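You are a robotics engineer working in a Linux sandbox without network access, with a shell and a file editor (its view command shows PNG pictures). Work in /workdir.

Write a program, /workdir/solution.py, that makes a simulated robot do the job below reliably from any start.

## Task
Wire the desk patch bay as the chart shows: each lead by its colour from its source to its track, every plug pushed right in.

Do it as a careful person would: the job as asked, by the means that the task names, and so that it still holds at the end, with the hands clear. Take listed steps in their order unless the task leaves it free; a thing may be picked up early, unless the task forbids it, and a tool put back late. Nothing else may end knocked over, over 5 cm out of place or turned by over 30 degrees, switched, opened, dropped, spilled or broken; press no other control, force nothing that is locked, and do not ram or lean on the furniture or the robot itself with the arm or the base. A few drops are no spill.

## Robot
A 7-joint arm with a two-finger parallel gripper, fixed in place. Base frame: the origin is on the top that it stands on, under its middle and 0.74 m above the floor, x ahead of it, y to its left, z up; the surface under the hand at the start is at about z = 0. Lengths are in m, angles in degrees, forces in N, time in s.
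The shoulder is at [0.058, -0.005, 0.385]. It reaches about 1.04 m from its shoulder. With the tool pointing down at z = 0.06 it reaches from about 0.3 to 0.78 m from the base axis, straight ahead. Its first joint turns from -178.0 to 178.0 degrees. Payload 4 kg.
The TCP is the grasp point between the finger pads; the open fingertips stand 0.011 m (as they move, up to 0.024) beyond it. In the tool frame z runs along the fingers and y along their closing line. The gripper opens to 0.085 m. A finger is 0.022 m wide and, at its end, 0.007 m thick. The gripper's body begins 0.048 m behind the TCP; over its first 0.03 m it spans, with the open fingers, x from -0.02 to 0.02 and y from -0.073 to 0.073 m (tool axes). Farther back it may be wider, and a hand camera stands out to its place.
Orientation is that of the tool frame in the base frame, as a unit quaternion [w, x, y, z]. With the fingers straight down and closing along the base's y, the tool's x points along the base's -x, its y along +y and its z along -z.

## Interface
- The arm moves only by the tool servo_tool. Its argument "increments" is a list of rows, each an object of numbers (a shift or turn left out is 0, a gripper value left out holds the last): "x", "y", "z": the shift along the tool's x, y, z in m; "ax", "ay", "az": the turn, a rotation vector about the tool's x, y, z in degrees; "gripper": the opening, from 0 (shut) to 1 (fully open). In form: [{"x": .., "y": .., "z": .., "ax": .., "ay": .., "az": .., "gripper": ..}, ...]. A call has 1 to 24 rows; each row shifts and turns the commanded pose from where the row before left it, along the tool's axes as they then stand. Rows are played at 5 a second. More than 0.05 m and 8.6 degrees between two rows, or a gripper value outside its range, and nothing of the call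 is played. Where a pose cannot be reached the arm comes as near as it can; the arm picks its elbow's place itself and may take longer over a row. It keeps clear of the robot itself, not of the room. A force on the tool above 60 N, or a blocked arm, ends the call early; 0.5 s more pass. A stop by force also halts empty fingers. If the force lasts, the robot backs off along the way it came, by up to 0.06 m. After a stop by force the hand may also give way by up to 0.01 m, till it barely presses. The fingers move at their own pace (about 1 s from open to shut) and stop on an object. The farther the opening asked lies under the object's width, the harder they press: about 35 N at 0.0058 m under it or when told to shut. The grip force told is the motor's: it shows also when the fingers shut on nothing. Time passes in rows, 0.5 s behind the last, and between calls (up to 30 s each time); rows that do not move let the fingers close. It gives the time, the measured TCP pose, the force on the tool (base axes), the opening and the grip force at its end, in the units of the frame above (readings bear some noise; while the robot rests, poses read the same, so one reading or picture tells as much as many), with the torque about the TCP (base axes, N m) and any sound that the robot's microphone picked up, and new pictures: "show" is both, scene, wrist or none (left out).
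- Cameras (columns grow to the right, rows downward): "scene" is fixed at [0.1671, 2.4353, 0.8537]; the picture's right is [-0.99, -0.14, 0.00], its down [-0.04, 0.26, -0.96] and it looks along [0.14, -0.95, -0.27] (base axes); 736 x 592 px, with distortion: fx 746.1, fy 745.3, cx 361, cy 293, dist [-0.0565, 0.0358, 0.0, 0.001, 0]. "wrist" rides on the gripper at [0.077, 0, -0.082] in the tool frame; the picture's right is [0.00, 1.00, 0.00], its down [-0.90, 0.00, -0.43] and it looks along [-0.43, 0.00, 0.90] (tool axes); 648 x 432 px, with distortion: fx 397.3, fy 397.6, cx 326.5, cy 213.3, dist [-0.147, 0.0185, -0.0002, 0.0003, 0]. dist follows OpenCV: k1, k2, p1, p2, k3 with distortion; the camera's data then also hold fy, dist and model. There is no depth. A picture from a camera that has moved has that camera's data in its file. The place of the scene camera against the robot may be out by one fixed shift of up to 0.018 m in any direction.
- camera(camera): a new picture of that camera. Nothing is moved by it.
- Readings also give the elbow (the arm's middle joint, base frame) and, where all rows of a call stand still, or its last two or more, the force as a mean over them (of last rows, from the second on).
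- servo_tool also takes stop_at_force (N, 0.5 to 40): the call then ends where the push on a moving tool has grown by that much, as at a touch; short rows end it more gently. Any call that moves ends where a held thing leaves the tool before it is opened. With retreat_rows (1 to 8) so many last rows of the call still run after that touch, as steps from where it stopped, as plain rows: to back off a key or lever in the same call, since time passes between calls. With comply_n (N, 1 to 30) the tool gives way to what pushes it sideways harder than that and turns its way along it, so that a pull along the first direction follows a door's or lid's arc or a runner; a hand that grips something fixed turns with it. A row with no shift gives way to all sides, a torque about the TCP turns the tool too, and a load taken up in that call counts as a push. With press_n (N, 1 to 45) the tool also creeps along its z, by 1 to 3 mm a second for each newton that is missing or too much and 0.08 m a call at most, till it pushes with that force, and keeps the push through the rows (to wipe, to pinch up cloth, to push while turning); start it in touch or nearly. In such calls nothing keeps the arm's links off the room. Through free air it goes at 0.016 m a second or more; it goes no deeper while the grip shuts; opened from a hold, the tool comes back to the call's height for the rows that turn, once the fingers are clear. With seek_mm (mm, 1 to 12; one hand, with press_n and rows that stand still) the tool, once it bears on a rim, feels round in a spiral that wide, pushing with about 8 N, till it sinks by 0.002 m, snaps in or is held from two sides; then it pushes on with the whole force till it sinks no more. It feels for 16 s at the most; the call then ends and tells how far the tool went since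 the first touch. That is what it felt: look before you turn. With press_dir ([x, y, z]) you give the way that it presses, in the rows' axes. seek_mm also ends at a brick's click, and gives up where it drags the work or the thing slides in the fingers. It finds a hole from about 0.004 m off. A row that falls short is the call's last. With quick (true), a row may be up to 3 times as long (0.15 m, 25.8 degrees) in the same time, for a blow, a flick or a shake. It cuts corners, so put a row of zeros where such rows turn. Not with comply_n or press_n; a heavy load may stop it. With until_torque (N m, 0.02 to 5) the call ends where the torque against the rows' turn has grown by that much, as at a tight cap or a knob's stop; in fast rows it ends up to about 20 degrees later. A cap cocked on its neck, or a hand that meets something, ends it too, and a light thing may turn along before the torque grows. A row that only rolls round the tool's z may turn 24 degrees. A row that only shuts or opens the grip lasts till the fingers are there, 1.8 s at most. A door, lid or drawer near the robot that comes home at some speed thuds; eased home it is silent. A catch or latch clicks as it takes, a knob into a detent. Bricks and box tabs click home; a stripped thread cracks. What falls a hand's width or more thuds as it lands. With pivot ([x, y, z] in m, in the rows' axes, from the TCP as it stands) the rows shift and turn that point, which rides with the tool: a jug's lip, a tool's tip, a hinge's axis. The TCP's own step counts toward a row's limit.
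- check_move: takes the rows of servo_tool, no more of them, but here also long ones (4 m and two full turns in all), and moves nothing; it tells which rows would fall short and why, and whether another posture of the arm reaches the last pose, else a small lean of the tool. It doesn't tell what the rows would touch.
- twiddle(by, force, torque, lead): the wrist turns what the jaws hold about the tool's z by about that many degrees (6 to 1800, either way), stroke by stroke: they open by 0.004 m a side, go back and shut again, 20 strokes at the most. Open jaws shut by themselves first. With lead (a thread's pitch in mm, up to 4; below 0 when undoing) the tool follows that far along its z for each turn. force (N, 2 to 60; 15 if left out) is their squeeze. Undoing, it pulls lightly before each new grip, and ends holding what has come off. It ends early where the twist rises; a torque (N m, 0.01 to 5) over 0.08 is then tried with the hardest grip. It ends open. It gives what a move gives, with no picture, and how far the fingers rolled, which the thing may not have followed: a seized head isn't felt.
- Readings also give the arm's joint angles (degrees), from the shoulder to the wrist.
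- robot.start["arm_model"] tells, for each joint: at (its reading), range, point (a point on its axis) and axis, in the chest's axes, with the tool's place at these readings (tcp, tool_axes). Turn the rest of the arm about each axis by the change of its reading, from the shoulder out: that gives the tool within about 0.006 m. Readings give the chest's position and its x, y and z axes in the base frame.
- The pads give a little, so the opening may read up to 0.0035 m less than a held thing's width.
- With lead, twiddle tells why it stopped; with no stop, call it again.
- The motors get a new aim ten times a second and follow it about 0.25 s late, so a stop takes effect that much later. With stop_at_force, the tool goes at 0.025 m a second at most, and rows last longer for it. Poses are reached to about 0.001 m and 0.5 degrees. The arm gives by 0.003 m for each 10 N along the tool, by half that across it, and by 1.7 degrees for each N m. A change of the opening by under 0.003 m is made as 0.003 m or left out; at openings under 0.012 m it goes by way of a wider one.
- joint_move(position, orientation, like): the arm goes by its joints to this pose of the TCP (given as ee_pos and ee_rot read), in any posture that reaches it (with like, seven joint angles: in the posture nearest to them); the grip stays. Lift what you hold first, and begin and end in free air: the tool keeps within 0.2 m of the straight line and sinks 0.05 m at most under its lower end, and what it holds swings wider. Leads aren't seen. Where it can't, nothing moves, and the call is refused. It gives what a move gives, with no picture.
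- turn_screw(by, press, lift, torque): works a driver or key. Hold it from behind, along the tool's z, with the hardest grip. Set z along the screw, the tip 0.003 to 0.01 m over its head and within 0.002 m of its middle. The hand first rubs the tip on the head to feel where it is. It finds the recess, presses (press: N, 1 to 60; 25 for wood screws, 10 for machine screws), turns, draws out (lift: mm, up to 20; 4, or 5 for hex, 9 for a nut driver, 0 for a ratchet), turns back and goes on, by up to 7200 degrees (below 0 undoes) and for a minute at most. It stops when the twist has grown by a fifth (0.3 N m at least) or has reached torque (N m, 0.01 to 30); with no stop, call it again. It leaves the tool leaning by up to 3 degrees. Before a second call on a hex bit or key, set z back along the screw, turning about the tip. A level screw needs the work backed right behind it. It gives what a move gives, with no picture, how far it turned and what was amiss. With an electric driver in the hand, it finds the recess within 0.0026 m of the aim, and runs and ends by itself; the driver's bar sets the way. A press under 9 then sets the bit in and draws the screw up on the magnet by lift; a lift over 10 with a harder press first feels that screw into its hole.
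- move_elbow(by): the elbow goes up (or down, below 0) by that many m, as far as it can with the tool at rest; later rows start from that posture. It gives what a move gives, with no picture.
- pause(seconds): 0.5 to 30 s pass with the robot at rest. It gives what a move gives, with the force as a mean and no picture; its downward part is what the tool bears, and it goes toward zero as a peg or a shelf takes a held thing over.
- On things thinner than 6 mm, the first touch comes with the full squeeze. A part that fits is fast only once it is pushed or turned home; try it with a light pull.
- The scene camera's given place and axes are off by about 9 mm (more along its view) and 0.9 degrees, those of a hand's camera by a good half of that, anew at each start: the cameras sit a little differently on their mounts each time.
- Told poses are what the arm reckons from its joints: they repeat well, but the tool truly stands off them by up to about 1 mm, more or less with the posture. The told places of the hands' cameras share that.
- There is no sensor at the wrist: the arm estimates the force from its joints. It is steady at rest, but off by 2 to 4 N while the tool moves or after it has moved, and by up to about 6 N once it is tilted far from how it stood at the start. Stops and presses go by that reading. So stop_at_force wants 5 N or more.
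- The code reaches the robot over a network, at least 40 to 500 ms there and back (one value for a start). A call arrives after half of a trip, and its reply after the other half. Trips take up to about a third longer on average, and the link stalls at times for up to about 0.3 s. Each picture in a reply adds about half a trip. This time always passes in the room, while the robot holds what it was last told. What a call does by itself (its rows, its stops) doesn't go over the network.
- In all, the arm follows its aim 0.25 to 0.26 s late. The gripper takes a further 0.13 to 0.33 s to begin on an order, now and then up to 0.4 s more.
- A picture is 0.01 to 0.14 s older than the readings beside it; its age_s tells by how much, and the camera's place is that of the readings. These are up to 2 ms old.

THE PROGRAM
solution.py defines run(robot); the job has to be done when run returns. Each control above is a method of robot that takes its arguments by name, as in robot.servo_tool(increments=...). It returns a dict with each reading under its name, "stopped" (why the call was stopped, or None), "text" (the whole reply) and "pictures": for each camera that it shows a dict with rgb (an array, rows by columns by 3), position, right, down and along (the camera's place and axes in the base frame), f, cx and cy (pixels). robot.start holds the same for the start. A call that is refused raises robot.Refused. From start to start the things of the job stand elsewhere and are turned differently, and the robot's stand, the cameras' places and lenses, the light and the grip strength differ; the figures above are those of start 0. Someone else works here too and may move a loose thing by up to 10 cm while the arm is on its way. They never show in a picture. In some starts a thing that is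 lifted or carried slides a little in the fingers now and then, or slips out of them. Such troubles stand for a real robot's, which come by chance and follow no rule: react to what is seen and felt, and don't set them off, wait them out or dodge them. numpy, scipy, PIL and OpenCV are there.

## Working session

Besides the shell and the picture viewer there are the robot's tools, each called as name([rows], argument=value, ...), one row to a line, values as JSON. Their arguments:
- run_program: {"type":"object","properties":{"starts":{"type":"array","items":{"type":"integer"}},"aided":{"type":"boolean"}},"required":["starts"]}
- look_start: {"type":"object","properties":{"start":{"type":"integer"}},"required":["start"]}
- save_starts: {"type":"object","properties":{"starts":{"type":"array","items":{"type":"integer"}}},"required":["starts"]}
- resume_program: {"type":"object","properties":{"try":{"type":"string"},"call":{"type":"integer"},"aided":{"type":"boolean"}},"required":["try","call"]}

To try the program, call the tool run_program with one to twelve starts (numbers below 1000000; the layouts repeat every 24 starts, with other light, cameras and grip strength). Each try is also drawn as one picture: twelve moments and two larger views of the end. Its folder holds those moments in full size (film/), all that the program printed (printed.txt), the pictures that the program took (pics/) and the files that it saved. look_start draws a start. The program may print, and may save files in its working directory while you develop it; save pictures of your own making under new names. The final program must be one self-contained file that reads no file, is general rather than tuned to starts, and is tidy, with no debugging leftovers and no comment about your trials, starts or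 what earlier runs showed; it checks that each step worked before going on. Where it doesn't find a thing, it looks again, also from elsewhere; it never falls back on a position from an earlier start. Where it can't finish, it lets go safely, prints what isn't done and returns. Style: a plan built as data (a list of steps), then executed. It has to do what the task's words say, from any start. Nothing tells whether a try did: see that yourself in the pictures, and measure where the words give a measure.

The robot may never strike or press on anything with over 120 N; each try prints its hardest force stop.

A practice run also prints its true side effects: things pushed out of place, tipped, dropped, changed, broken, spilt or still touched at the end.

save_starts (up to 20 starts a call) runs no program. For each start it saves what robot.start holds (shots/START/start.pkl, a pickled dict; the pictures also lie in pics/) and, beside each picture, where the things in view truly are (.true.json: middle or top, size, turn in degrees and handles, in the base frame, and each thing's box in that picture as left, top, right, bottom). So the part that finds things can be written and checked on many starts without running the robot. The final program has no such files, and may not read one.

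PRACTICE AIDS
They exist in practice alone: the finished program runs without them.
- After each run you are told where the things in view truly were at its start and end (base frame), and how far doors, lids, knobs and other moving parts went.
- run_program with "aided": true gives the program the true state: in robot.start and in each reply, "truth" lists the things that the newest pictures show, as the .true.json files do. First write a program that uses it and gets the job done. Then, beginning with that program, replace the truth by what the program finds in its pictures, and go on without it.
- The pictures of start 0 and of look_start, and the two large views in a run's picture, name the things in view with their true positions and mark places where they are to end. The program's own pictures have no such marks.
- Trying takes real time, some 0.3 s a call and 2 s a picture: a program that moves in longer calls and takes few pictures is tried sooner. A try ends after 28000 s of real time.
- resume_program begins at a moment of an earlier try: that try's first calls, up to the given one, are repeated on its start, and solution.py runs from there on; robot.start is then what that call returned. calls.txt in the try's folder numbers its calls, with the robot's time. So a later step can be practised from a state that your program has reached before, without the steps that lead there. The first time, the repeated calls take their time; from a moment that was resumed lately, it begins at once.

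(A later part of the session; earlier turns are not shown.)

```bash
cd /workdir && cat src/c_*.py src/d_*.py src/e_*.py
```

```text
# ---------------------------------------------------------------- the patch bay

BAY_HEIGHT = 0.045
PITCH = 0.048
ROW_GAP = 0.064
RING = 0.0097
TRACK, SOURCE = 0, 1
SOCKETS = np.array([[((column - 2.5) * PITCH, (row - 0.5) * ROW_GAP, 0.0) for column in range(6)]
                    for row in (TRACK, SOURCE)])


def level_frame(origin, degrees):
    return Pose(origin, axes(UP, heading(degrees)))


def find_rings(view):
    """Places where a bright ring on a dark ground lies at the bay's height."""
    below = view.on_level(view.lens.centre, BAY_HEIGHT)
    ticks = np.arange(-0.5, 0.5, 0.0015)
    grid = level_grid(level_frame(below, 0.0), ticks, ticks)
    shade = np.log(sample(view.grey, view.pixels(grid)) + 10)

    def around(radius):
        return np.array([ndimage.shift(shade, offset[:2] * radius / 0.0015, order=1, mode="nearest")
                         for offset in heading(np.arange(0.0, 360.0, 30.0))])

    score = np.sort(around(0.0065), 0)[1] - np.sort(around(0.0125), 0)[-4]
    score = cv2.GaussianBlur(score, (0, 0), 0.8)
    return grid[(score > 0.3) & (score == ndimage.maximum_filter(score, 11))]


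def find_bay(view):
    """The bay's frame if the picture shows its sockets (it may be turned end for end), or None."""
    rings = find_rings(view)
    model = SOCKETS.reshape(-1, 3)
    best, most = None, 7
    for a, b in itertools.combinations(rings, 2):
        columns = round(np.linalg.norm(b - a) / PITCH)
        if not 2 <= columns <= 5 or abs(np.linalg.norm(b - a) / columns / PITCH - 1) > 0.06:
            continue
        R = axes(UP, b - a)
        for first in SOCKETS[:, :6 - columns].reshape(-1, 3):
            frame = Pose((a + b) / 2 - R @ (first + [columns * PITCH / 2, 0, 0]), R)
            misses = np.linalg.norm(frame.out(model)[:, None] - rings, axis=2).min(1)
            hit = (misses < 0.009).reshape(2, 6)
            score = hit.sum() - misses[hit.ravel()].mean() * 50
            if hit[:, 0].any() and hit[:, 5].any() and score > most:
                best, most = frame, score
    return best


def ring_centre(view, frame, place, search):
    """The pixel of the middle of the ring near a place in the bay's frame, or None."""
    ticks = np.arange(-search - 0.013, search + 0.0131, 0.0005)
    spot = Pose(frame.out(place), frame.R)
    pixels = view.pixels(level_grid(spot, ticks, ticks))
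    patch = np.log(sample(view.grey, pixels) + 10)
    radii = np.hypot(*np.mgrid[-24:25, -24:25]) * 0.0005
    template = ((radii < RING) & (radii > 0.002)).astype(np.float32)
    match = cv2.matchTemplate(patch, template, cv2.TM_CCOEFF_NORMED)
    _, quality, _, (i, j) = cv2.minMaxLoc(match)
    if not quality > 0.55:
        return None
    centre = np.array([ticks[i + 24], ticks[j + 24], 0.0])
    spokes = heading(np.arange(0.0, 360.0, 10.0))
    reach = np.arange(0.0058, 0.0136, 0.0002)
    for _ in range(2):
        pixels = view.pixels(spot.out(centre + spokes[:, None] * reach[:, None]))
        profile = sample(view.grey, pixels)
        inner, outer = profile[:, :6].mean(1), profile[:, -6:].mean(1)
        share = (profile - outer[:, None]) / np.maximum(inner - outer, 1)[:, None]
        radius = reach[0] + 0.0002 * np.clip(share, 0, 1).sum(1)
        good = (inner > 1.4 * outer + 3) & view.lens.holds(pixels).all(1)
        terms = np.column_stack([spokes[:, :2], np.ones(len(spokes))])
        for limit in (0.001, 0.0005, 0.0004):
            if good.sum() < 24:
                return None
            fit = np.linalg.lstsq(terms[good], radius[good], rcond=None)[0]
            good &= np.abs(terms @ fit - radius) < limit
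        centre[:2] += fit[:2]
    return view.pixels(spot.out(centre)) if abs(fit[2] - RING) < 0.001 else None


def calibrate(lens, views, frame):
    """Fits the bay's frame and the camera's seat to the rings; returns the frame and the count."""
    count = 0
    for search in (0.016, 0.004):
        seen = [(view.told, place, ring_centre(view, frame, place, search))
                for view in views for place in SOCKETS.reshape(-1, 3)]
        seen = [s for s in seen if s[2] is not None]
        if len(seen) < 6:
            break
        (eyes, turns), places = stacked([s[0] for s in seen]), np.array([s[1] for s in seen])
        pixels = np.array([s[2] for s in seen])

        def parts(v):
            return level_frame(v[:3], v[3]), Pose(v[4:7], Rotation.from_rotvec(v[7:]).as_matrix())

        def misfit(v):
            bay, error = parts(v)
            told = np.einsum("ni,nij->nj", bay.out(places) - eyes, turns)
            return np.concatenate([(lens.pixels(error.into(told)) - pixels).ravel(), v[4:7] / 0.02,
                                   v[7:] / 0.03, [(v[2] - BAY_HEIGHT) / 0.002]])

        guess = np.concatenate([frame.p, [bearing(frame.R[:, 0])], np.zeros(6)])
        fit = least_squares(misfit, least_squares(misfit, guess, x_scale="jac").x, loss="soft_l1",
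                            f_scale=0.7, x_scale="jac")
        frame, lens.error = parts(fit.x)
        count = int(np.sum(np.linalg.norm(fit.fun[:-7].reshape(-1, 2), axis=1) < 2))
    return frame, count


def facing_front(frame, views):
    """The frame with the tracks in front. Their label repeats itself from socket to socket."""
    step, repeat = 0.0005, {}
    for side in (-1, 1):
        grid = level_grid(frame, np.arange(-0.14, 0.14, step), side * np.arange(0.047, 0.056, step))
        scores = []
        for view in views:
            pixels = view.pixels(grid)
            if view.lens.holds(pixels).all():
                strip = np.log(sample(view.grey, pixels) + 10)
                strip -= cv2.blur(strip, (31, 1))
                scores.append(max(np.corrcoef(strip[:, :-n].ravel(), strip[:, n:].ravel())[0, 1]
                                  for n in range(int(0.045 / step), int(0.051 / step))))
        repeat[side] = np.mean(scores) if scores else 0.0
    return frame if repeat[-1] >= repeat[1] else Pose(frame.p, turn(UP, 180) @ frame.R)



def bay_solids(frame):
    """The bay itself, the wall behind it, and the back of the desk, where other things stand."""
    return {"bay": Box((-0.153, -0.069, -BAY_HEIGHT), (0.153, 0.069, 0.0), frame),
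            "wall": Box((-2.0, 0.42, -1.0), (2.0, 1.0, 2.0), frame),
            "back": Box((-2.0, 0.28, -1.0), (2.0, 1.0, 0.06), frame)}

# ---------------------------------------------------------------- the chart

HUES = {"red": 2.0, "orange": 24.0, "yellow": 48.0, "green": 126.0, "blue": 223.0}
COLOURS = [*HUES, "white"]
CHART_LEAN = Pose(UP * 0.17, turn((1, 0, 0), 60))
DISCS = CHART_LEAN.out(SOCKETS * [0.062 / PITCH, 0.073 / ROW_GAP, 0.0])


def opened(image, width):
    """The image without the bright things that are narrower than width."""
    shape = cv2.MORPH_ELLIPSE if width < 20 else cv2.MORPH_RECT
    return cv2.morphologyEx(image, cv2.MORPH_OPEN, cv2.getStructuringElement(shape, (width, width)))


def find_chart(view, bay):
    """The chart's level frame behind the bay and the pixels of its twelve discs, or None."""
    value = cv2.GaussianBlur(view.rgb.max(2), (0, 0), 0.8)
    spots = (opened(value, 9) > 1.4 * opened(value, 31) + 5).astype(np.uint8)
    _, _, stats, centres = cv2.connectedComponentsWithStats(spots)
    centres = centres[stats[:, cv2.CC_STAT_AREA] < 900]
    if len(centres) < 12:
        return None
    tree = cKDTree(centres)
    feet = flat(level_grid(bay, np.arange(-0.25, 0.25, 0.006), np.arange(0.15, 0.5, 0.006)))
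    feet, best, least = feet.reshape(-1, 3), None, np.inf
    for yaw in bearing(bay.R[:, 0]) + np.arange(-36.0, 37.0, 3.0):
        pixels = view.pixels(feet[:, None, None] + DISCS @ turn(UP, yaw).T)
        misses = np.minimum(tree.query(pixels, distance_upper_bound=14)[0], 14).mean((1, 2))
        if misses.min() < least:
            best, least = [*feet[misses.argmin()], yaw], misses.min()

    def misfit(v):
        pixels = view.pixels(level_frame(v[:3], v[3]).out(DISCS))
        return (pixels - centres[tree.query(pixels)[1]]).ravel()

    fit = least_squares(misfit, best, loss="soft_l1", x_scale="jac")
    if np.abs(fit.fun).max() > 5:
        return None
    frame = level_frame(flat(fit.x[:3]), fit.x[3])
    return frame, centres[tree.query(view.pixels(level_frame(fit.x[:3], fit.x[3]).out(DISCS)))[1]]


def read_chart(view, discs, grey):
    """For each colour its columns (track, source), or None if a disc's colour is unclear."""
    rgb = sample(cv2.blur(view.rgb, (3, 3)), discs) / grey
    hue, strength, _ = np.moveaxis(cv2.cvtColor(rgb.astype(np.float32), cv2.COLOR_RGB2HSV), -1, 0)
    costs = np.stack([np.abs(wrap(hue - h)) / 20 + (strength < 0.3) for h in HUES.values()]
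                     + [strength / 0.3], 1)
    columns = [linear_sum_assignment(cost)[1] for cost in costs]
    if max(cost[range(6), column].max() for cost, column in zip(costs, columns)) > 1:
        return None
    return dict(zip(COLOURS, np.transpose(columns).tolist()))


def chart_solids(frame):
    return {"chart": Box((-0.21, -0.19, -0.02), (0.21, 0.12, 0.003), frame @ CHART_LEAN),
            "easel": Box((-0.16, -0.125, 0.0), (0.16, 0.1, 0.03), frame)}

# ---------------------------------------------------------------- plugs and cables in pictures

# Distances along a plug, from the middle of its barrel toward its tip.
TIP, BARREL, BOOT = 0.0485, 0.0145, -0.0245
PLUG_RADIUS, SHAFT_RADIUS, CABLE_RADIUS = 0.0065, 0.0032, 0.0025
SHAFT = 0.03
# How far from a plug's middle the pieces of its cable are.
ALONG_CABLE = np.arange(1, 24) * 0.01 - BOOT
# Points round the barrel of a plug that is home, from its socket's mouth.
STANDING = np.array([heading(degrees) * PLUG_RADIUS + UP * z
                     for degrees in range(0, 360, 45) for z in (0.0, TIP + BARREL - SHAFT)])


class Plug:
    """The middle of a plug's barrel, and the way that its tip points."""

    def __init__(self, middle, way, score=1.0):
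        self.middle, self.way, self.score = np.asarray(middle, float), unit(way), score

    def at(self, along):
        return self.middle + np.multiply.outer(along, self.way)

    def moved(self, pose):
        return Plug(pose.out(self.middle), pose.R @ self.way, self.score)


def table_grey(views, bay):
    """The table's colour round the bay: the measure for white and for brightness."""
    grid = level_grid(bay, np.arange(-0.4, 0.4, 0.01), np.arange(-0.2, 0.15, 0.01), -BAY_HEIGHT)
    rgb = np.concatenate([sample(view.rgb, view.pixels(grid))[view.lens.holds(view.pixels(grid))]
                          for view in views])
    value = rgb.max(1)
    return np.median(rgb[value > 0.6 * np.percentile(value, 75)], 0).astype(np.float32)


class Sight:
    """Finds plugs and cables by their colour in any number of views."""

    # Spots of a plug's outline, as (along, across).
    INSIDE = list(itertools.product((-0.012, -0.006, 0.0, 0.006, 0.0125), (-0.005, 0.0, 0.005)))
    BESIDE = list(itertools.product((-0.01, 0.0, 0.01), (-0.0083, 0.0083)))
    AHEAD = [(0.0175, -0.003), (0.0175, 0.003), (0.027, -0.005), (0.027, 0.005)]
    ON_BOOT = [(-0.018, -0.0015), (-0.018, 0.0015), (-0.021, 0.0)]
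    ON_CABLE = list(itertools.product((-0.029, -0.036), (-0.0025, 0.0, 0.0025)))
    SPOTS = np.array(INSIDE + BESIDE + AHEAD + ON_BOOT + ON_CABLE)
    PARTS = np.cumsum([len(INSIDE), len(BESIDE), len(AHEAD), len(ON_BOOT)])

    def __init__(self, bay, room, grey):
        self.bay, self.solids, self.pegs, self.grey = bay, room.solids, room.pegs, grey
        self.random = np.random.default_rng(0)
        rise = np.linspace(-1, 1, 160)
        self.ways = heading(np.arange(160) * 137.5) * np.sqrt(1 - rise ** 2)[:, None] + np.outer(rise, UP)

    def shadow(self, view, things):
        """A mask of the pixels that these convex sets of points cover."""
        mask = np.zeros(view.grey.shape, np.uint8)
        for points in things:
            pixels = view.pixels(points)
            pixels = pixels[pixels[:, 0] > -1e3]
            if len(pixels) > 2:
                cv2.fillConvexPoly(mask, cv2.convexHull(np.int32(pixels)), 1)
        return cv2.dilate(mask, np.ones((5, 5), np.uint8))

    def layers(self, view, colour):
        """By pixel, as bytes: how well it has the colour, how dark it is, whether it tells anything."""
        if colour not in view.layers:
            rgb = cv2.GaussianBlur(view.rgb, (0, 0), 0.6) / self.grey
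            hue, strength, value = cv2.split(cv2.cvtColor(rgb, cv2.COLOR_RGB2HSV))
            plain = np.float32((strength < 0.2) & (value > 0.5) & (value < 1.45))
            lighter = (value * (cv2.blur(plain, (71, 71)) + 0.02)
                       / (cv2.blur(plain * value, (71, 71)) + 0.02))
            hidden = [self.solids["chart"].edges(0.03)]
            if colour in HUES:
                tint = (ramp(np.abs(wrap(hue - HUES[colour])), *((14, 8) if HUES[colour] < 90 else (40, 25)))
                        * ramp(strength, *((0.25, 0.65) if HUES[colour] < 90 else (0.18, 0.5))) * ramp(value, 0.04, 0.1))
            elif colour == "white":
                tint = ramp(lighter, 1.1, 1.45) * ramp(strength, 0.35, 0.25)
                hidden += [Box((-0.15, y, 0), (0.15, y + 0.016, 0), self.bay).edges(0.03)
                           for y in (-0.062, 0.046)]
                hidden += list(self.bay.out(SOCKETS.reshape(-1, 1, 3) + RING * heading(np.arange(0.0, 360.0, 45.0))))
            else:
                tint = (ramp(lighter, 1.35, 1.25) * ramp(strength, 0.25, 0.18)
                        * ramp(value, 0.25, 0.4))
            hidden += [view.tool.out(box.edges(0.012)) for box in hand_boxes(view.gap)[:8]]
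            hidden += [peg[0] + STANDING for peg in self.pegs.values()]
            valid = 255 - 255 * self.shadow(view, hidden)
            layers = np.dstack([tint, ramp(lighter, 0.75, 0.45), np.ones_like(tint)])
            view.layers[colour] = np.uint8(layers * valid[..., None])
        return view.layers[colour]

    def read(self, view, colour, points):
        """The layers at points; what the bay hides tells nothing."""
        values = sample(self.layers(view, colour), view.pixels(points)) / np.float32(255)
        return values * ~self.solids["bay"].hides(view.camera.p, points)[..., None]

    def scores(self, views, colour, middles, ways):
        """How well plugs at these places and ways match the views, from 0 to about 1."""
        total, weight = 0.0, 0.15
        for view in views:
            across = np.cross(ways, unit(middles - view.camera.p))
            side_on = ramp(np.linalg.norm(across, axis=1), 0.3, 0.75)
            points = (middles[:, None] + self.SPOTS[:, :1] * ways[:, None]
                      + self.SPOTS[:, 1:] * unit(across)[:, None])
            values = sample(self.layers(view, colour), view.pixels(points)) / np.float32(255)
            inside, beside, ahead, boot, cable = np.split(values, self.PARTS, 1)
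            seen = inside[..., 2].mean(1) * ~self.solids["bay"].hides(view.camera.p, middles)
            barrel = inside[..., 0].sum(1) / np.maximum(inside[..., 2].sum(1), 1.0)
            ends = (boot[..., 1].mean(1) + cable[..., 0].reshape(-1, 2, 3).max(2).mean(1)
                    + 1 - ahead[..., 0].mean(1) - boot[..., 0].mean(1)) / 3
            match = (barrel * (1 - 0.8 * beside[..., 0].mean(1))
                     * (side_on * (0.2 + 0.8 * ends) + (1 - side_on) * 0.6))
            total, weight = total + seen * match, weight + seen
        return total / weight

    def ground(self, points):
        return BAY_HEIGHT * (self.solids["bay"].distance(flat(points) + UP * 0.01) < 0)

    def refine(self, views, colour, plug, lying=False):
        """The best match near a plug, free in space or touching the table."""
        middle, way = plug.middle, plug.way
        for spread in 0.003 * 0.7 ** np.arange(7):
            middles = middle + self.random.normal(0, spread, (250, 3))
            ways = unit(way + self.random.normal(0, spread * 60, (250, 3)))
            if lying:
                slope = np.maximum(-ways[:, 2], 0.0)
                ways[:, 2] = -slope
                middles[:, 2] = np.maximum(PLUG_RADIUS + slope * (TIP - SHAFT), SHAFT_RADIUS + slope * (TIP - 0.003))
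            scores = self.scores(views, colour, middles, unit(ways)) + 0.08 * lying * ways[:, 2]
            best = np.argsort(-scores)[:20]
            middle, way = middles[best].mean(0), unit(ways[best].mean(0))
        return Plug(middle, way, scores[best].mean())

    def settle(self, views, colour, plug):
        """A refined plug, taken to touch the table unless the views say otherwise."""
        free = self.refine(views, colour, plug)
        if free.at(TIP)[2] > 0.03:
            return free
        lying = self.refine(views, colour, free, lying=True)
        level = self.refine(views, colour, Plug(plug.middle, flat(plug.way) + 1e-3), lying=True)
        lying = max(lying, level, key=lambda plug: plug.score)
        return lying if lying.score > 0.8 * free.score + 0.14 * (free.score > 0.7) else free

    def shows(self, view, colour, plug):
        return self.scores([view], colour, plug.middle[None], plug.way[None])[0] > 0.33

    def seeds(self, views, colour):
        """Places in space where the colour is as thick as a barrel."""
        heights = np.arange(PLUG_RADIUS, 0.2, 0.004)
        ball = np.concatenate([np.eye(3), -np.eye(3)]) * 0.004
        seeds = []
        for view in views:
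            depth = cv2.distanceTransform(np.uint8(self.layers(view, colour)[..., 0] > 127), cv2.DIST_L2, 5)
            depth = cv2.GaussianBlur(depth, (0, 0), 1.5)
            peaks = np.argwhere((depth > 1.2) & (depth == ndimage.maximum_filter(depth, 9)))
            for row, column in peaks:
                places = view.on_level([column, row], heights[:, None])
                radius = depth[row, column] * view.camera.into(places)[:, 2] / view.lens.focal[0]
                places = places[(radius > 0.0033) & (radius < 0.009)]
                if len(places):
                    values = sum(self.read(other, colour, places[:, None] + ball).mean(1) for other in views)
                    fill = values[:, 0] / (values[:, 2] + 0.15) - places[:, 2] / 2
                    seeds.append((fill.max(), places[fill.argmax()]))
        kept = []
        for fill, place in sorted(seeds, key=lambda seed: -seed[0]):
            if fill > 0.35 and all(np.linalg.norm(place - other) > 0.007 for other in kept):
                kept.append(place)
        return kept[:40]

    def plugs(self, views, colour, wanted=lambda place: True):
        """The plugs of a colour, the best match first."""
        guesses = []
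        for seed in filter(wanted, self.seeds(views, colour)):
            ways = np.repeat(self.ways, 5, 0)
            middles = seed + ways * np.tile(np.linspace(-0.008, 0.008, 5), len(self.ways))[:, None]
            scores = self.scores(views, colour, middles, ways)
            for along in (TIP, BOOT):
                ends = middles + ways * along
                scores -= 20 * np.maximum(self.ground(ends) - 0.004 - ends[:, 2], 0)
            guesses.append(Plug(middles[scores.argmax()], ways[scores.argmax()], scores.max()))
        found = []
        for guess in sorted(guesses, key=lambda plug: -plug.score)[:8]:
            if all(np.linalg.norm(guess.middle - plug.middle) > 0.012 for plug in found):
                found.append(self.settle(views, colour, guess))
        found = [plug for plug in found if plug.score > 0.42 and wanted(plug.middle)]
        return sorted(found, key=lambda plug: -plug.score)[:2]

    def bare(self, views, points, but=()):
        """Whether the bare table, or one of the leads `but`, shows at points in the latest view."""
        bare = np.zeros(points.shape[:-1], bool)
        for view in views:
            values = self.read(view, "table", points)
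            free = values[..., 0] > 0.5
            for colour in but:
                free |= ndimage.maximum_filter(self.read(view, colour, points)[..., 0], 5) > 0.4
            bare = np.where(values[..., 2] > 0.99, free, bare)
        return bare

    def cable(self, views, colour):
        """Points of a lead above and round the bay, where most of the views agree."""
        found = [np.zeros((0, 3))]
        for view in views:
            rows, columns = np.nonzero(self.layers(view, colour)[::2, ::2, 0] > 180)
            if len(rows):
                rays = unit(view.rays(2.0 * np.column_stack([columns, rows])))
                points = (view.camera.p + rays * np.arange(0.1, 0.6, 0.003)[:, None, None]).reshape(-1, 3)
                inside = Box((-0.33, -0.25, -BAY_HEIGHT), (0.33, 0.22, 0.22), self.bay).distance(points) < 0
                found.append(points[inside & (self.solids["bay"].distance(points) > 0)])
        points = np.concatenate(found)
        if len(points):
            values = np.array([self.read(view, colour, points) for view in views])
            agree = np.sum(values[..., 0] > 0.4, 0)
            points = points[(agree >= 3) & (agree >= np.sum(values[..., 2] > 0.5, 0) - 1)]
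        _, first, counts = np.unique(np.floor(points / 0.008), axis=0, return_index=True, return_counts=True)
        return points[first[counts > 2]]

    def strand(self, views, colour, plug):
        """Pieces of the cable that leaves a plug, as plugs that point toward it; see ALONG_CABLE.

        The score is the number of views that show the piece, less those that speak against it.
        """
        def agreement(points):
            return sum(self.read(view, colour, points) @ (2.0, 0.0, -1.0) for view in views)

        paths, totals = plug.at(BOOT + np.array([[0.01, 0.0]])), np.zeros(1)
        for _ in ALONG_CABLE:
            parents = np.arange(4000) % len(paths)
            ends, ways = paths[parents, -1], unit(paths[parents, -1] - paths[parents, -2])
            bends = self.random.normal(0, 0.28, ends.shape) * self.random.random((len(ends), 1)) ** 0.5
            points = ends + unit(ways + bends) * 0.01
            points[:, 2] = np.maximum(points[:, 2], self.ground(points) + CABLE_RADIUS)
            totals = (totals[parents] + (agreement(points) + agreement((points + ends) / 2)) / (2 * len(views))
                      - 0.5 * np.sum((unit(points - ends) - ways) ** 2, 1) - points[:, 2])
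            best = np.argsort(-totals)[:150]
            paths, totals = np.concatenate([paths[parents[best]], points[best, None]], 1), totals[best]
        points = ndimage.gaussian_filter1d(paths[0], 0.7, axis=0, mode="nearest")
        return [Plug(*piece) for piece in zip(points[2:], -np.gradient(points, axis=0)[2:], agreement(points[2:]))]

    def littered(self, view, colours, mouth):
        """Whether a cable of one of these colours shows where a plug's collar will come to stand."""
        disc = mouth + UP * CABLE_RADIUS + np.multiply.outer((0.004, 0.008), heading(np.arange(0.0, 360.0, 20.0)))
        return any(self.read(view, colour, disc)[..., 0].max() > 0.5 for colour in colours)

    def tinted(self, view, colour, plug):
        """The share of a barrel between the fingers that has the colour, if only dimly."""
        across = unit(np.cross(plug.way, plug.middle - view.camera.p))
        points = plug.at(np.linspace(-0.0105, 0.0105, 8))[:, None] + np.outer((-0.004, 0.0, 0.004), across)
        rgb = sample(cv2.GaussianBlur(view.rgb, (0, 0), 1), view.pixels(points)) / self.grey
        hue, strength, value = cv2.split(cv2.cvtColor(rgb, cv2.COLOR_RGB2HSV))
        if colour in HUES:
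            return np.mean((np.abs(wrap(hue - HUES[colour])) < 25) & (strength > 0.3))
        return np.mean((strength < 0.3) & (value > 0.15))

    def stands_proud(self, view, colour, mouth):
        """How far the plug between the fingers stands out of its socket; None if the view leaves a doubt."""
        middles = level_grid(Pose(mouth + UP * (TIP - SHAFT), axes(np.cross(UP, view.tool.R[:, 1]), UP)),
                             np.arange(-0.003, SHAFT, 0.0002), np.arange(-0.002, 0.0021, 0.0005)).reshape(-1, 3)
        match = edge_match(view, middles, np.tile(-UP, (len(middles), 1)))[0]
        plug = Plug(middles[match.argmax()], -UP, match.max())
        if plug.score > 2.0 and plug.score + self.tinted(view, colour, plug) > 2.75:
            return plug.at(TIP - SHAFT)[2] - mouth[2]
        return None


def edge_match(view, middles, ways):
    """By plug: how sharply the picture changes at the edges of its barrel, and of its shaft.

    The plugs stand upright in the picture. An edge that runs on beside the tip is not the tip's.
    """
    if "slopes" not in view.layers:
        image = cv2.GaussianBlur(np.log(view.rgb + 12), (0, 0), 0.8)
        slopes = [np.linalg.norm(np.gradient(image, axis=k), axis=2) for k in (0, 1)]
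        view.layers["slopes"] = [np.float32(slope / (slope + 0.14)) for slope in slopes]
    level, steep = view.layers["slopes"]
    across = unit(np.cross(ways, middles - view.camera.p))
    frames = np.stack([ways, across, np.cross(ways, across)], 1)

    def sharp(slope, along, radius, degrees=(-90.0, 90.0)):
        spots = [(a, radius * np.sin(d), radius * np.cos(d))
                 for a, d in itertools.product(np.atleast_1d(along), np.radians(degrees))]
        return sample(slope, view.pixels(middles[:, None] + np.array(spots) @ frames)).mean(1)

    arc = np.linspace(-1, 1, 7)
    barrel = (sharp(level, BOOT, 0.0028, 35 * arc)
              + 3 * sharp(level, (-BARREL, BARREL, TIP - SHAFT), PLUG_RADIUS, 60 * arc)
              + sharp(steep, np.linspace(0.009, 0.018, 7), PLUG_RADIUS))
    tip = (sharp(level, TIP - 0.001, 0.0027, 35 * arc) - 0.7 * sharp(level, TIP - 0.0005, 0.0048)
           + (sharp(steep, TIP - 0.0012, 0.0027) + sharp(steep, TIP - 0.0025, 0.0031)) / 2)
    return barrel, sharp(steep, np.linspace(0.022, 0.044, 7), SHAFT_RADIUS) + tip / 2


def in_hand(view, held, doubt):
    """The plug between the pads, in the tool's frame; doubt tells how far it may be from held."""
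    frame = np.array([held.way, np.cross(held.way, [0.0, 1.0, 0.0]), [0.0, 1.0, 0.0]])
    usual = np.array([0.003, 0.002, 0.001, 0.07, 0.03]) * doubt

    def plugs(v):
        return held.middle + v[:, :3] @ frame, unit(held.way + v[:, 3:] @ frame[1:])

    def scores(v):
        middles, ways = plugs(v)
        match = sum(edge_match(view, view.tool.out(middles), ways @ view.tool.R.T))
        return match - np.log1p((v / usual) ** 2).sum(1) / 20

    best = np.array(list(itertools.product(np.arange(-0.02, 0.02, 0.0004), np.arange(-0.008, 0.0081, 0.002),
                                           [0.0], np.arange(-0.4, 0.41, 0.04), [0.0])))
    random = np.random.default_rng(0)
    for spread in 0.75 ** np.arange(10):
        best = best[np.argsort(-scores(best))[:40]]
        steps = random.normal(0, spread, (600, 5)) * [0.0003, 0.001, 0.0003, 0.02, 0.01]
        best = np.concatenate([best, np.repeat(best, 15, 0) + steps])
    best = best[[scores(best).argmax()]]
    return Plug(*(part[0] for part in plugs(best)), scores(best)[0])
```

```bash
cd /workdir && cat src/g_*.py
```

```text
# ---------------------------------------------------------------- free room and routes

PLATE = Box((-0.15, -0.22, 0.065), (0.12, 0.22, 0.1))
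DANGLE = 0.33
PEG = np.outer([0.0, 0.009, 0.018, 0.028, 0.038], UP)


def nearest(points, things):
    """By point: how far it is from the points of these things."""
    return cKDTree(np.concatenate([[UP * 9.0], *things])).query(points)[0]


class Room:
    """What the hand has to keep clear of: solids, standing plugs, and the cables between them."""

    def __init__(self, arm):
        self.arm = arm
        shoulder = arm.joints.shoulder
        self.solids = {"plate": PLATE,
                       "column": Box(flat(shoulder) - [0.05, 0.05, 0], shoulder + [0.05, 0.05, 0.06])}
        self.pegs, self.cords, self.tethers = {}, {}, {}
        self.shapes = {}
        self.front = np.zeros(3)
        self.perch = flat(shoulder) + unit(flat(arm.pose.p - shoulder)) * 0.46

    def add_bay(self, bay):
        self.solids.update(bay_solids(bay))
        foot, self.front = flat(self.arm.joints.shoulder), -bay.R[:, 1]
        self.perch = foot + unit(flat(bay.out((-0.1 * np.sign(bay.into(foot)[0]), -0.25, 0.0))) - foot) * 0.46

    def leads(self):
        return [*self.pegs.values(), *self.cords.values(), *self.tethers.values()]

    def shape(self, gap):
        """The hand's boxes, and points on the outlines of its fingers and of the rest."""
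        key = round(gap, 3)
        if key not in self.shapes:
            boxes = hand_boxes(key)
            self.shapes[key] = boxes, [np.concatenate([box.edges(0.012) for box in part])
                                       for part in (boxes[:4], boxes[4:])]
        return self.shapes[key]

    def clearance(self, p, R, gap):
        """By pose: the room round the fingers (the table left out), and round the rest of the hand."""
        result = []
        for k, outline in enumerate(self.shape(gap)[1]):
            points = outline @ R.transpose(0, 2, 1) + p[:, None]
            least = points[..., 2].min(1) if k else np.full(len(p), 1.0)
            for solid in self.solids.values():
                least = np.minimum(least, solid.distance(points).min(1))
            result.append(least)
        if "chart" in self.solids:
            joints = self.arm.joints
            wrist = p - joints.hand * R[:, :, 2]
            forearm = wrist + np.multiply.outer((0.0, 0.08, 0.16), unit(joints.shoulder + UP * 0.2 - wrist))
            result[1] = np.minimum(result[1], self.solids["chart"].distance(forearm).min(0) - 0.065)
        return result

    def distances(self, p, R, gap, things):
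        """By pose and by point of these things: its distance from the hand."""
        points = np.concatenate([[UP * 9.0], *things])
        local = (points - p[:, None]) @ R
        return np.min([box.distance(local) for box in self.shape(gap)[0]], 0)

    def brush(self, p, R, gap):
        """By pose: how much the hand is in the way of the cables."""
        return np.sqrt(ramp(self.distances(p, R, gap, self.cords.values()), 0.015, -0.01).sum(1) + 1) - 1

    def passable(self, path, gap, hang, things):
        """Whether a path is within easy reach and free."""
        p, R = stacked(along_path(path, 0.025, 8))
        ease = self.arm.joints.ease(p, R)
        return ease.min() >= min(0.0, ease[0] - 2, ease[-1] - 2) and self.free(p, R, gap, hang, things)

    def free(self, p, R, gap, hang, things):
        """Whether the hand, and what hangs so far below it, keep their distance at these poses."""
        rooms = [(np.minimum(np.minimum(*self.clearance(p, R, gap)), p[:, 2] - PAD_END), 0.025),
                 (self.distances(p, R, gap, things).min(1), 0.035)]
        if hang:
            below = p[:, None] - UP * np.linspace(0.05, hang - 0.03, 10)[:, None]
            rooms += [(nearest(below, things).min(1), 0.09), (self.solids["bay"].distance(below).min(1), 0.06),
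                      (self.solids["column"].distance(below).min(1), 0.09)]
        return all(room.min() >= min(margin, room[0] - 0.004, room[-1] - 0.004) for room, margin in rooms)

    def eased(self, path):
        """The path with the hand leaning in or out where the arm would not reach it well."""
        joints, leans = self.arm.joints, np.arange(-40, 41, 10)
        options = [Pose(pose.p, turn(np.cross(UP, pose.p - joints.shoulder), lean) @ pose.R)
                   for pose in path for lean in leans]
        cost = joints.strain(*stacked(options)).reshape(len(path), -1) + np.abs(leans) / 20
        return [options[k * len(leans) + best] for k, best in enumerate(cost.argmin(1))]

    def raised(self, pose, height, hang=0.0):
        """The pose lifted to a height, and drawn in or out to where the arm reaches it well.

        With a dangling lead the hand also comes upright, as far as the wrist allows.
        """
        joints = self.arm.joints
        pose = pose + UP * max(height - pose.p[2], 0.0)
        if hang:
            down = unit(unit(flat(pose.p - joints.shoulder)) * 0.55 * ramp(height, 0.42, 0.6) - UP)
            pose = Pose(pose.p, turn(np.cross(pose.R[:, 2], down), between(pose.R[:, 2], down)) @ pose.R)
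        wrist = pose.p - joints.hand * pose.R[:, 2] - joints.shoulder
        near, far = (np.sqrt(max(r ** 2 - wrist[2] ** 2, 0.03)) for r in (0.36, 0.69))
        near = max(near, 0.1 + np.sqrt(max(joints.lower ** 2 - (joints.upper - wrist[2]) ** 2, 0.0)))
        out = np.linalg.norm(wrist[:2])
        pose = pose + unit(flat(wrist)) * (np.clip(out, near, far) - out)
        return pose if joints.ease(*stacked([pose]))[0] > 2 else self.eased([pose])[0]

    def arc(self, start, goal, long_way):
        """Poses from start to goal that carry the wrist round the robot and turn the hand evenly."""
        joints = self.arm.joints

        def parts(pose):
            wrist = pose.p - joints.hand * pose.R[:, 2] - joints.shoulder
            R = turn(UP, -bearing(wrist)) @ pose.R
            tilt = unit(np.cross(-UP, R[:, 2])) * between(-UP, R[:, 2])
            yaw = bearing(Rotation.from_rotvec(-tilt, degrees=True).apply(R[:, 0]))
            return np.array([bearing(wrist), yaw, *tilt, np.linalg.norm(wrist[:2]), wrist[2]])

        first = parts(start)
        change = parts(goal) - first
        change[:2] = wrap(change[:2])
        change[1] -= 360 * np.sign(change[1]) * long_way
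        count = max(int(np.abs(change[:5]).max() // 30) + 1, 4)
        poses = []
        for v in first + np.arange(1, count + 1)[:, None] / count * change:
            R = (turn(UP, v[0]) @ Rotation.from_rotvec(v[2:5], degrees=True).as_matrix()
                 @ axes(-UP, heading(v[1])))
            wrist = joints.shoulder + heading(v[0]) * v[5] + UP * v[6]
            poses.append(Pose(wrist + joints.hand * R[:, 2], R))
        return poses

    def routes(self, start, goal, gap, hang):
        """Yields free paths from start to goal, the lowest and most direct first.

        Last come those that brush past cables on the way up or down.
        """
        leads, pegs, brushing = self.leads(), self.pegs.values(), []
        shapes = [(height, 0.0, 0.0) for height in (0.0, 0.16, 0.3, 0.42)]
        if hang:
            shapes = [(hang + extra, bow, hang) for extra in (0.04, 0.11, 0.18) for bow in (0.0, 0.08, 0.16)]
            shapes += [(hang + extra, 0.08, 0.0) for extra in (0.18, 0.11, 0.04)]
        for (height, bow, below), long_way in itertools.product(shapes, (False, True)):
            a, b = (self.raised(q, height, hang) if height else q for q in (start, goal))
            arc = self.arc(a, b, long_way)
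            arc = [pose + self.front * bow * np.sin(np.pi * (k + 1) / len(arc)) for k, pose in enumerate(arc)]
            if self.passable([start, a, *arc, goal], gap, below, leads):
                yield long_way, [a, *arc, goal]
            elif height >= 0.3:
                brushing.append((long_way, [a, *arc], below))
        for long_way, top, below in brushing:
            if self.passable(top, gap, below, leads) and all(
                    self.passable(leg, gap, 0.0, pegs) for leg in ([start, top[0]], [top[-1], goal])):
                yield long_way, [*top, goal]

    def best_routes(self, start, goal, gap, hang):
        """Yields a few of the routes, those that turn the hand the long way round last."""
        later, count = [], 0
        for long_way, route in self.routes(start, goal, gap, hang):
            count += not long_way
            if long_way:
                later.append(route)
            elif count <= 3:
                yield route
            if count >= 3 and len(later) >= 3:
                break
        yield from later[:3]

    def drive(self, goal, then, hang, margin=0.0):
        """Goes to goal without a change of posture, if the poses in then can follow."""
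        arm = self.arm
        for _ in range(2):
            route = next((route for route in self.best_routes(arm.pose, goal, arm.gap, hang)
                          if arm.can_follow([*route, *then], margin)), None)
            if route is None:
                break
            if arm.follow(route, step=0.025 if hang else 0.045):
                return True
        return False

    def perched(self, pose):
        """The pose in free air where the arm may swing to another posture, turned like this one."""
        turned = bearing(self.perch - self.arm.joints.shoulder) - bearing(pose.p - self.arm.joints.shoulder)
        return Pose(self.perch + UP * 0.45, axes(-UP, heading(bearing(pose.R[:, 1]) + 90 + turned)))

    def travel(self, goal, then=(), hang=0.0):
        """Goes to goal in a posture from which the poses in then can be followed.

        hang is the length of what dangles from the hand.
        """
        for margin in (COMFORT, 0.0) if then else (0.0,):
            postures = (posture for perch in (self.raised(goal, 0.42, hang), self.perched(goal))
                        for route in self.best_routes(perch, goal, self.arm.gap, hang)
                        for posture in self.arm.joints.postures([perch, *route, *then], margin))
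            if self.drive(goal, then, hang, margin) or any(self.swing(posture, hang) and self.drive(goal, then, hang)
                                                           for posture in itertools.islice(postures, 2)):
                return True
        return False

    def swing(self, posture, hang):
        """Lifts the hand and goes by the joints to a posture, if the way there is free."""
        arm, joints = self.arm, self.arm.joints
        if arm.pose.p[2] < 0.4:
            arm.follow([arm.pose + UP * 0.06 * (arm.pose.p[2] < 0.25), self.raised(arm.pose, 0.45, hang)], step=0.03)
        for stops in joints.ways(arm.angles, posture):
            legs = zip([arm.angles, *stops], stops)
            p, R = stacked([joints.chain(q)[0] for a, b in legs for q in joints.line(a, b, 5)])
            if p[:, 2].min() > min(p[0, 2] - 0.03, 0.36 if hang else 0.2) and self.free(p, R, arm.gap, 0.0, self.leads()):
                return [arm.swing(stop) for stop in stops][-1]
        return False

    def onward(self, grip, path):
        """The poses from a grip to the end of a path, with a dangling lead and in one posture."""
        for route in self.best_routes(grip.lifted, path[0], 2 * grip.radius, DANGLE):
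            poses = [grip.lifted, *route, *path[1:]]
            if self.arm.joints.manage([grip.before, grip.pose, *poses]):
                return poses
        return None

    def viewpoints(self, target, distances, elevations):
        """Free and reachable tool poses that see target above the fingers, the nearest first."""
        arm = self.arm
        poses = []
        for distance, elevation, side, roll in itertools.product(
                distances, np.radians(elevations), np.arange(0.0, 360.0, 30.0), np.arange(0.0, 360.0, 45.0)):
            way = heading(side) * np.cos(elevation) + UP * np.sin(elevation)
            eye, up = target + way * distance, turn(way, roll) @ -unit(heading(side) - way * (way @ heading(side)))
            if not any(solid.hides(eye, target + way * 0.02) for solid in self.solids.values()):
                poses.append(arm.aimed(eye, target - up * distance * 0.15, up))
        if not poses:
            return []
        p, R = stacked(poses)
        strain = arm.joints.strain(p, R, arm.angles[5] < 0)
        keep = np.flatnonzero((strain < 3) & (p[:, 2] > 0.08) & (R[:, 2, 2] < -0.4))
        cost = (strain + np.linalg.norm(p - arm.pose.p, axis=1) / 0.5
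                + [pose.angle_to(arm.pose) / 120 for pose in poses])
        keep = keep[np.argsort(cost[keep])][:250]
        if len(keep):
            room = np.minimum(np.minimum(*self.clearance(p[keep], R[keep], arm.gap)),
                              self.distances(p[keep], R[keep], arm.gap, self.leads()).min(1))
            keep = keep[room > 0.04]
        return [poses[k] for k in keep]
```

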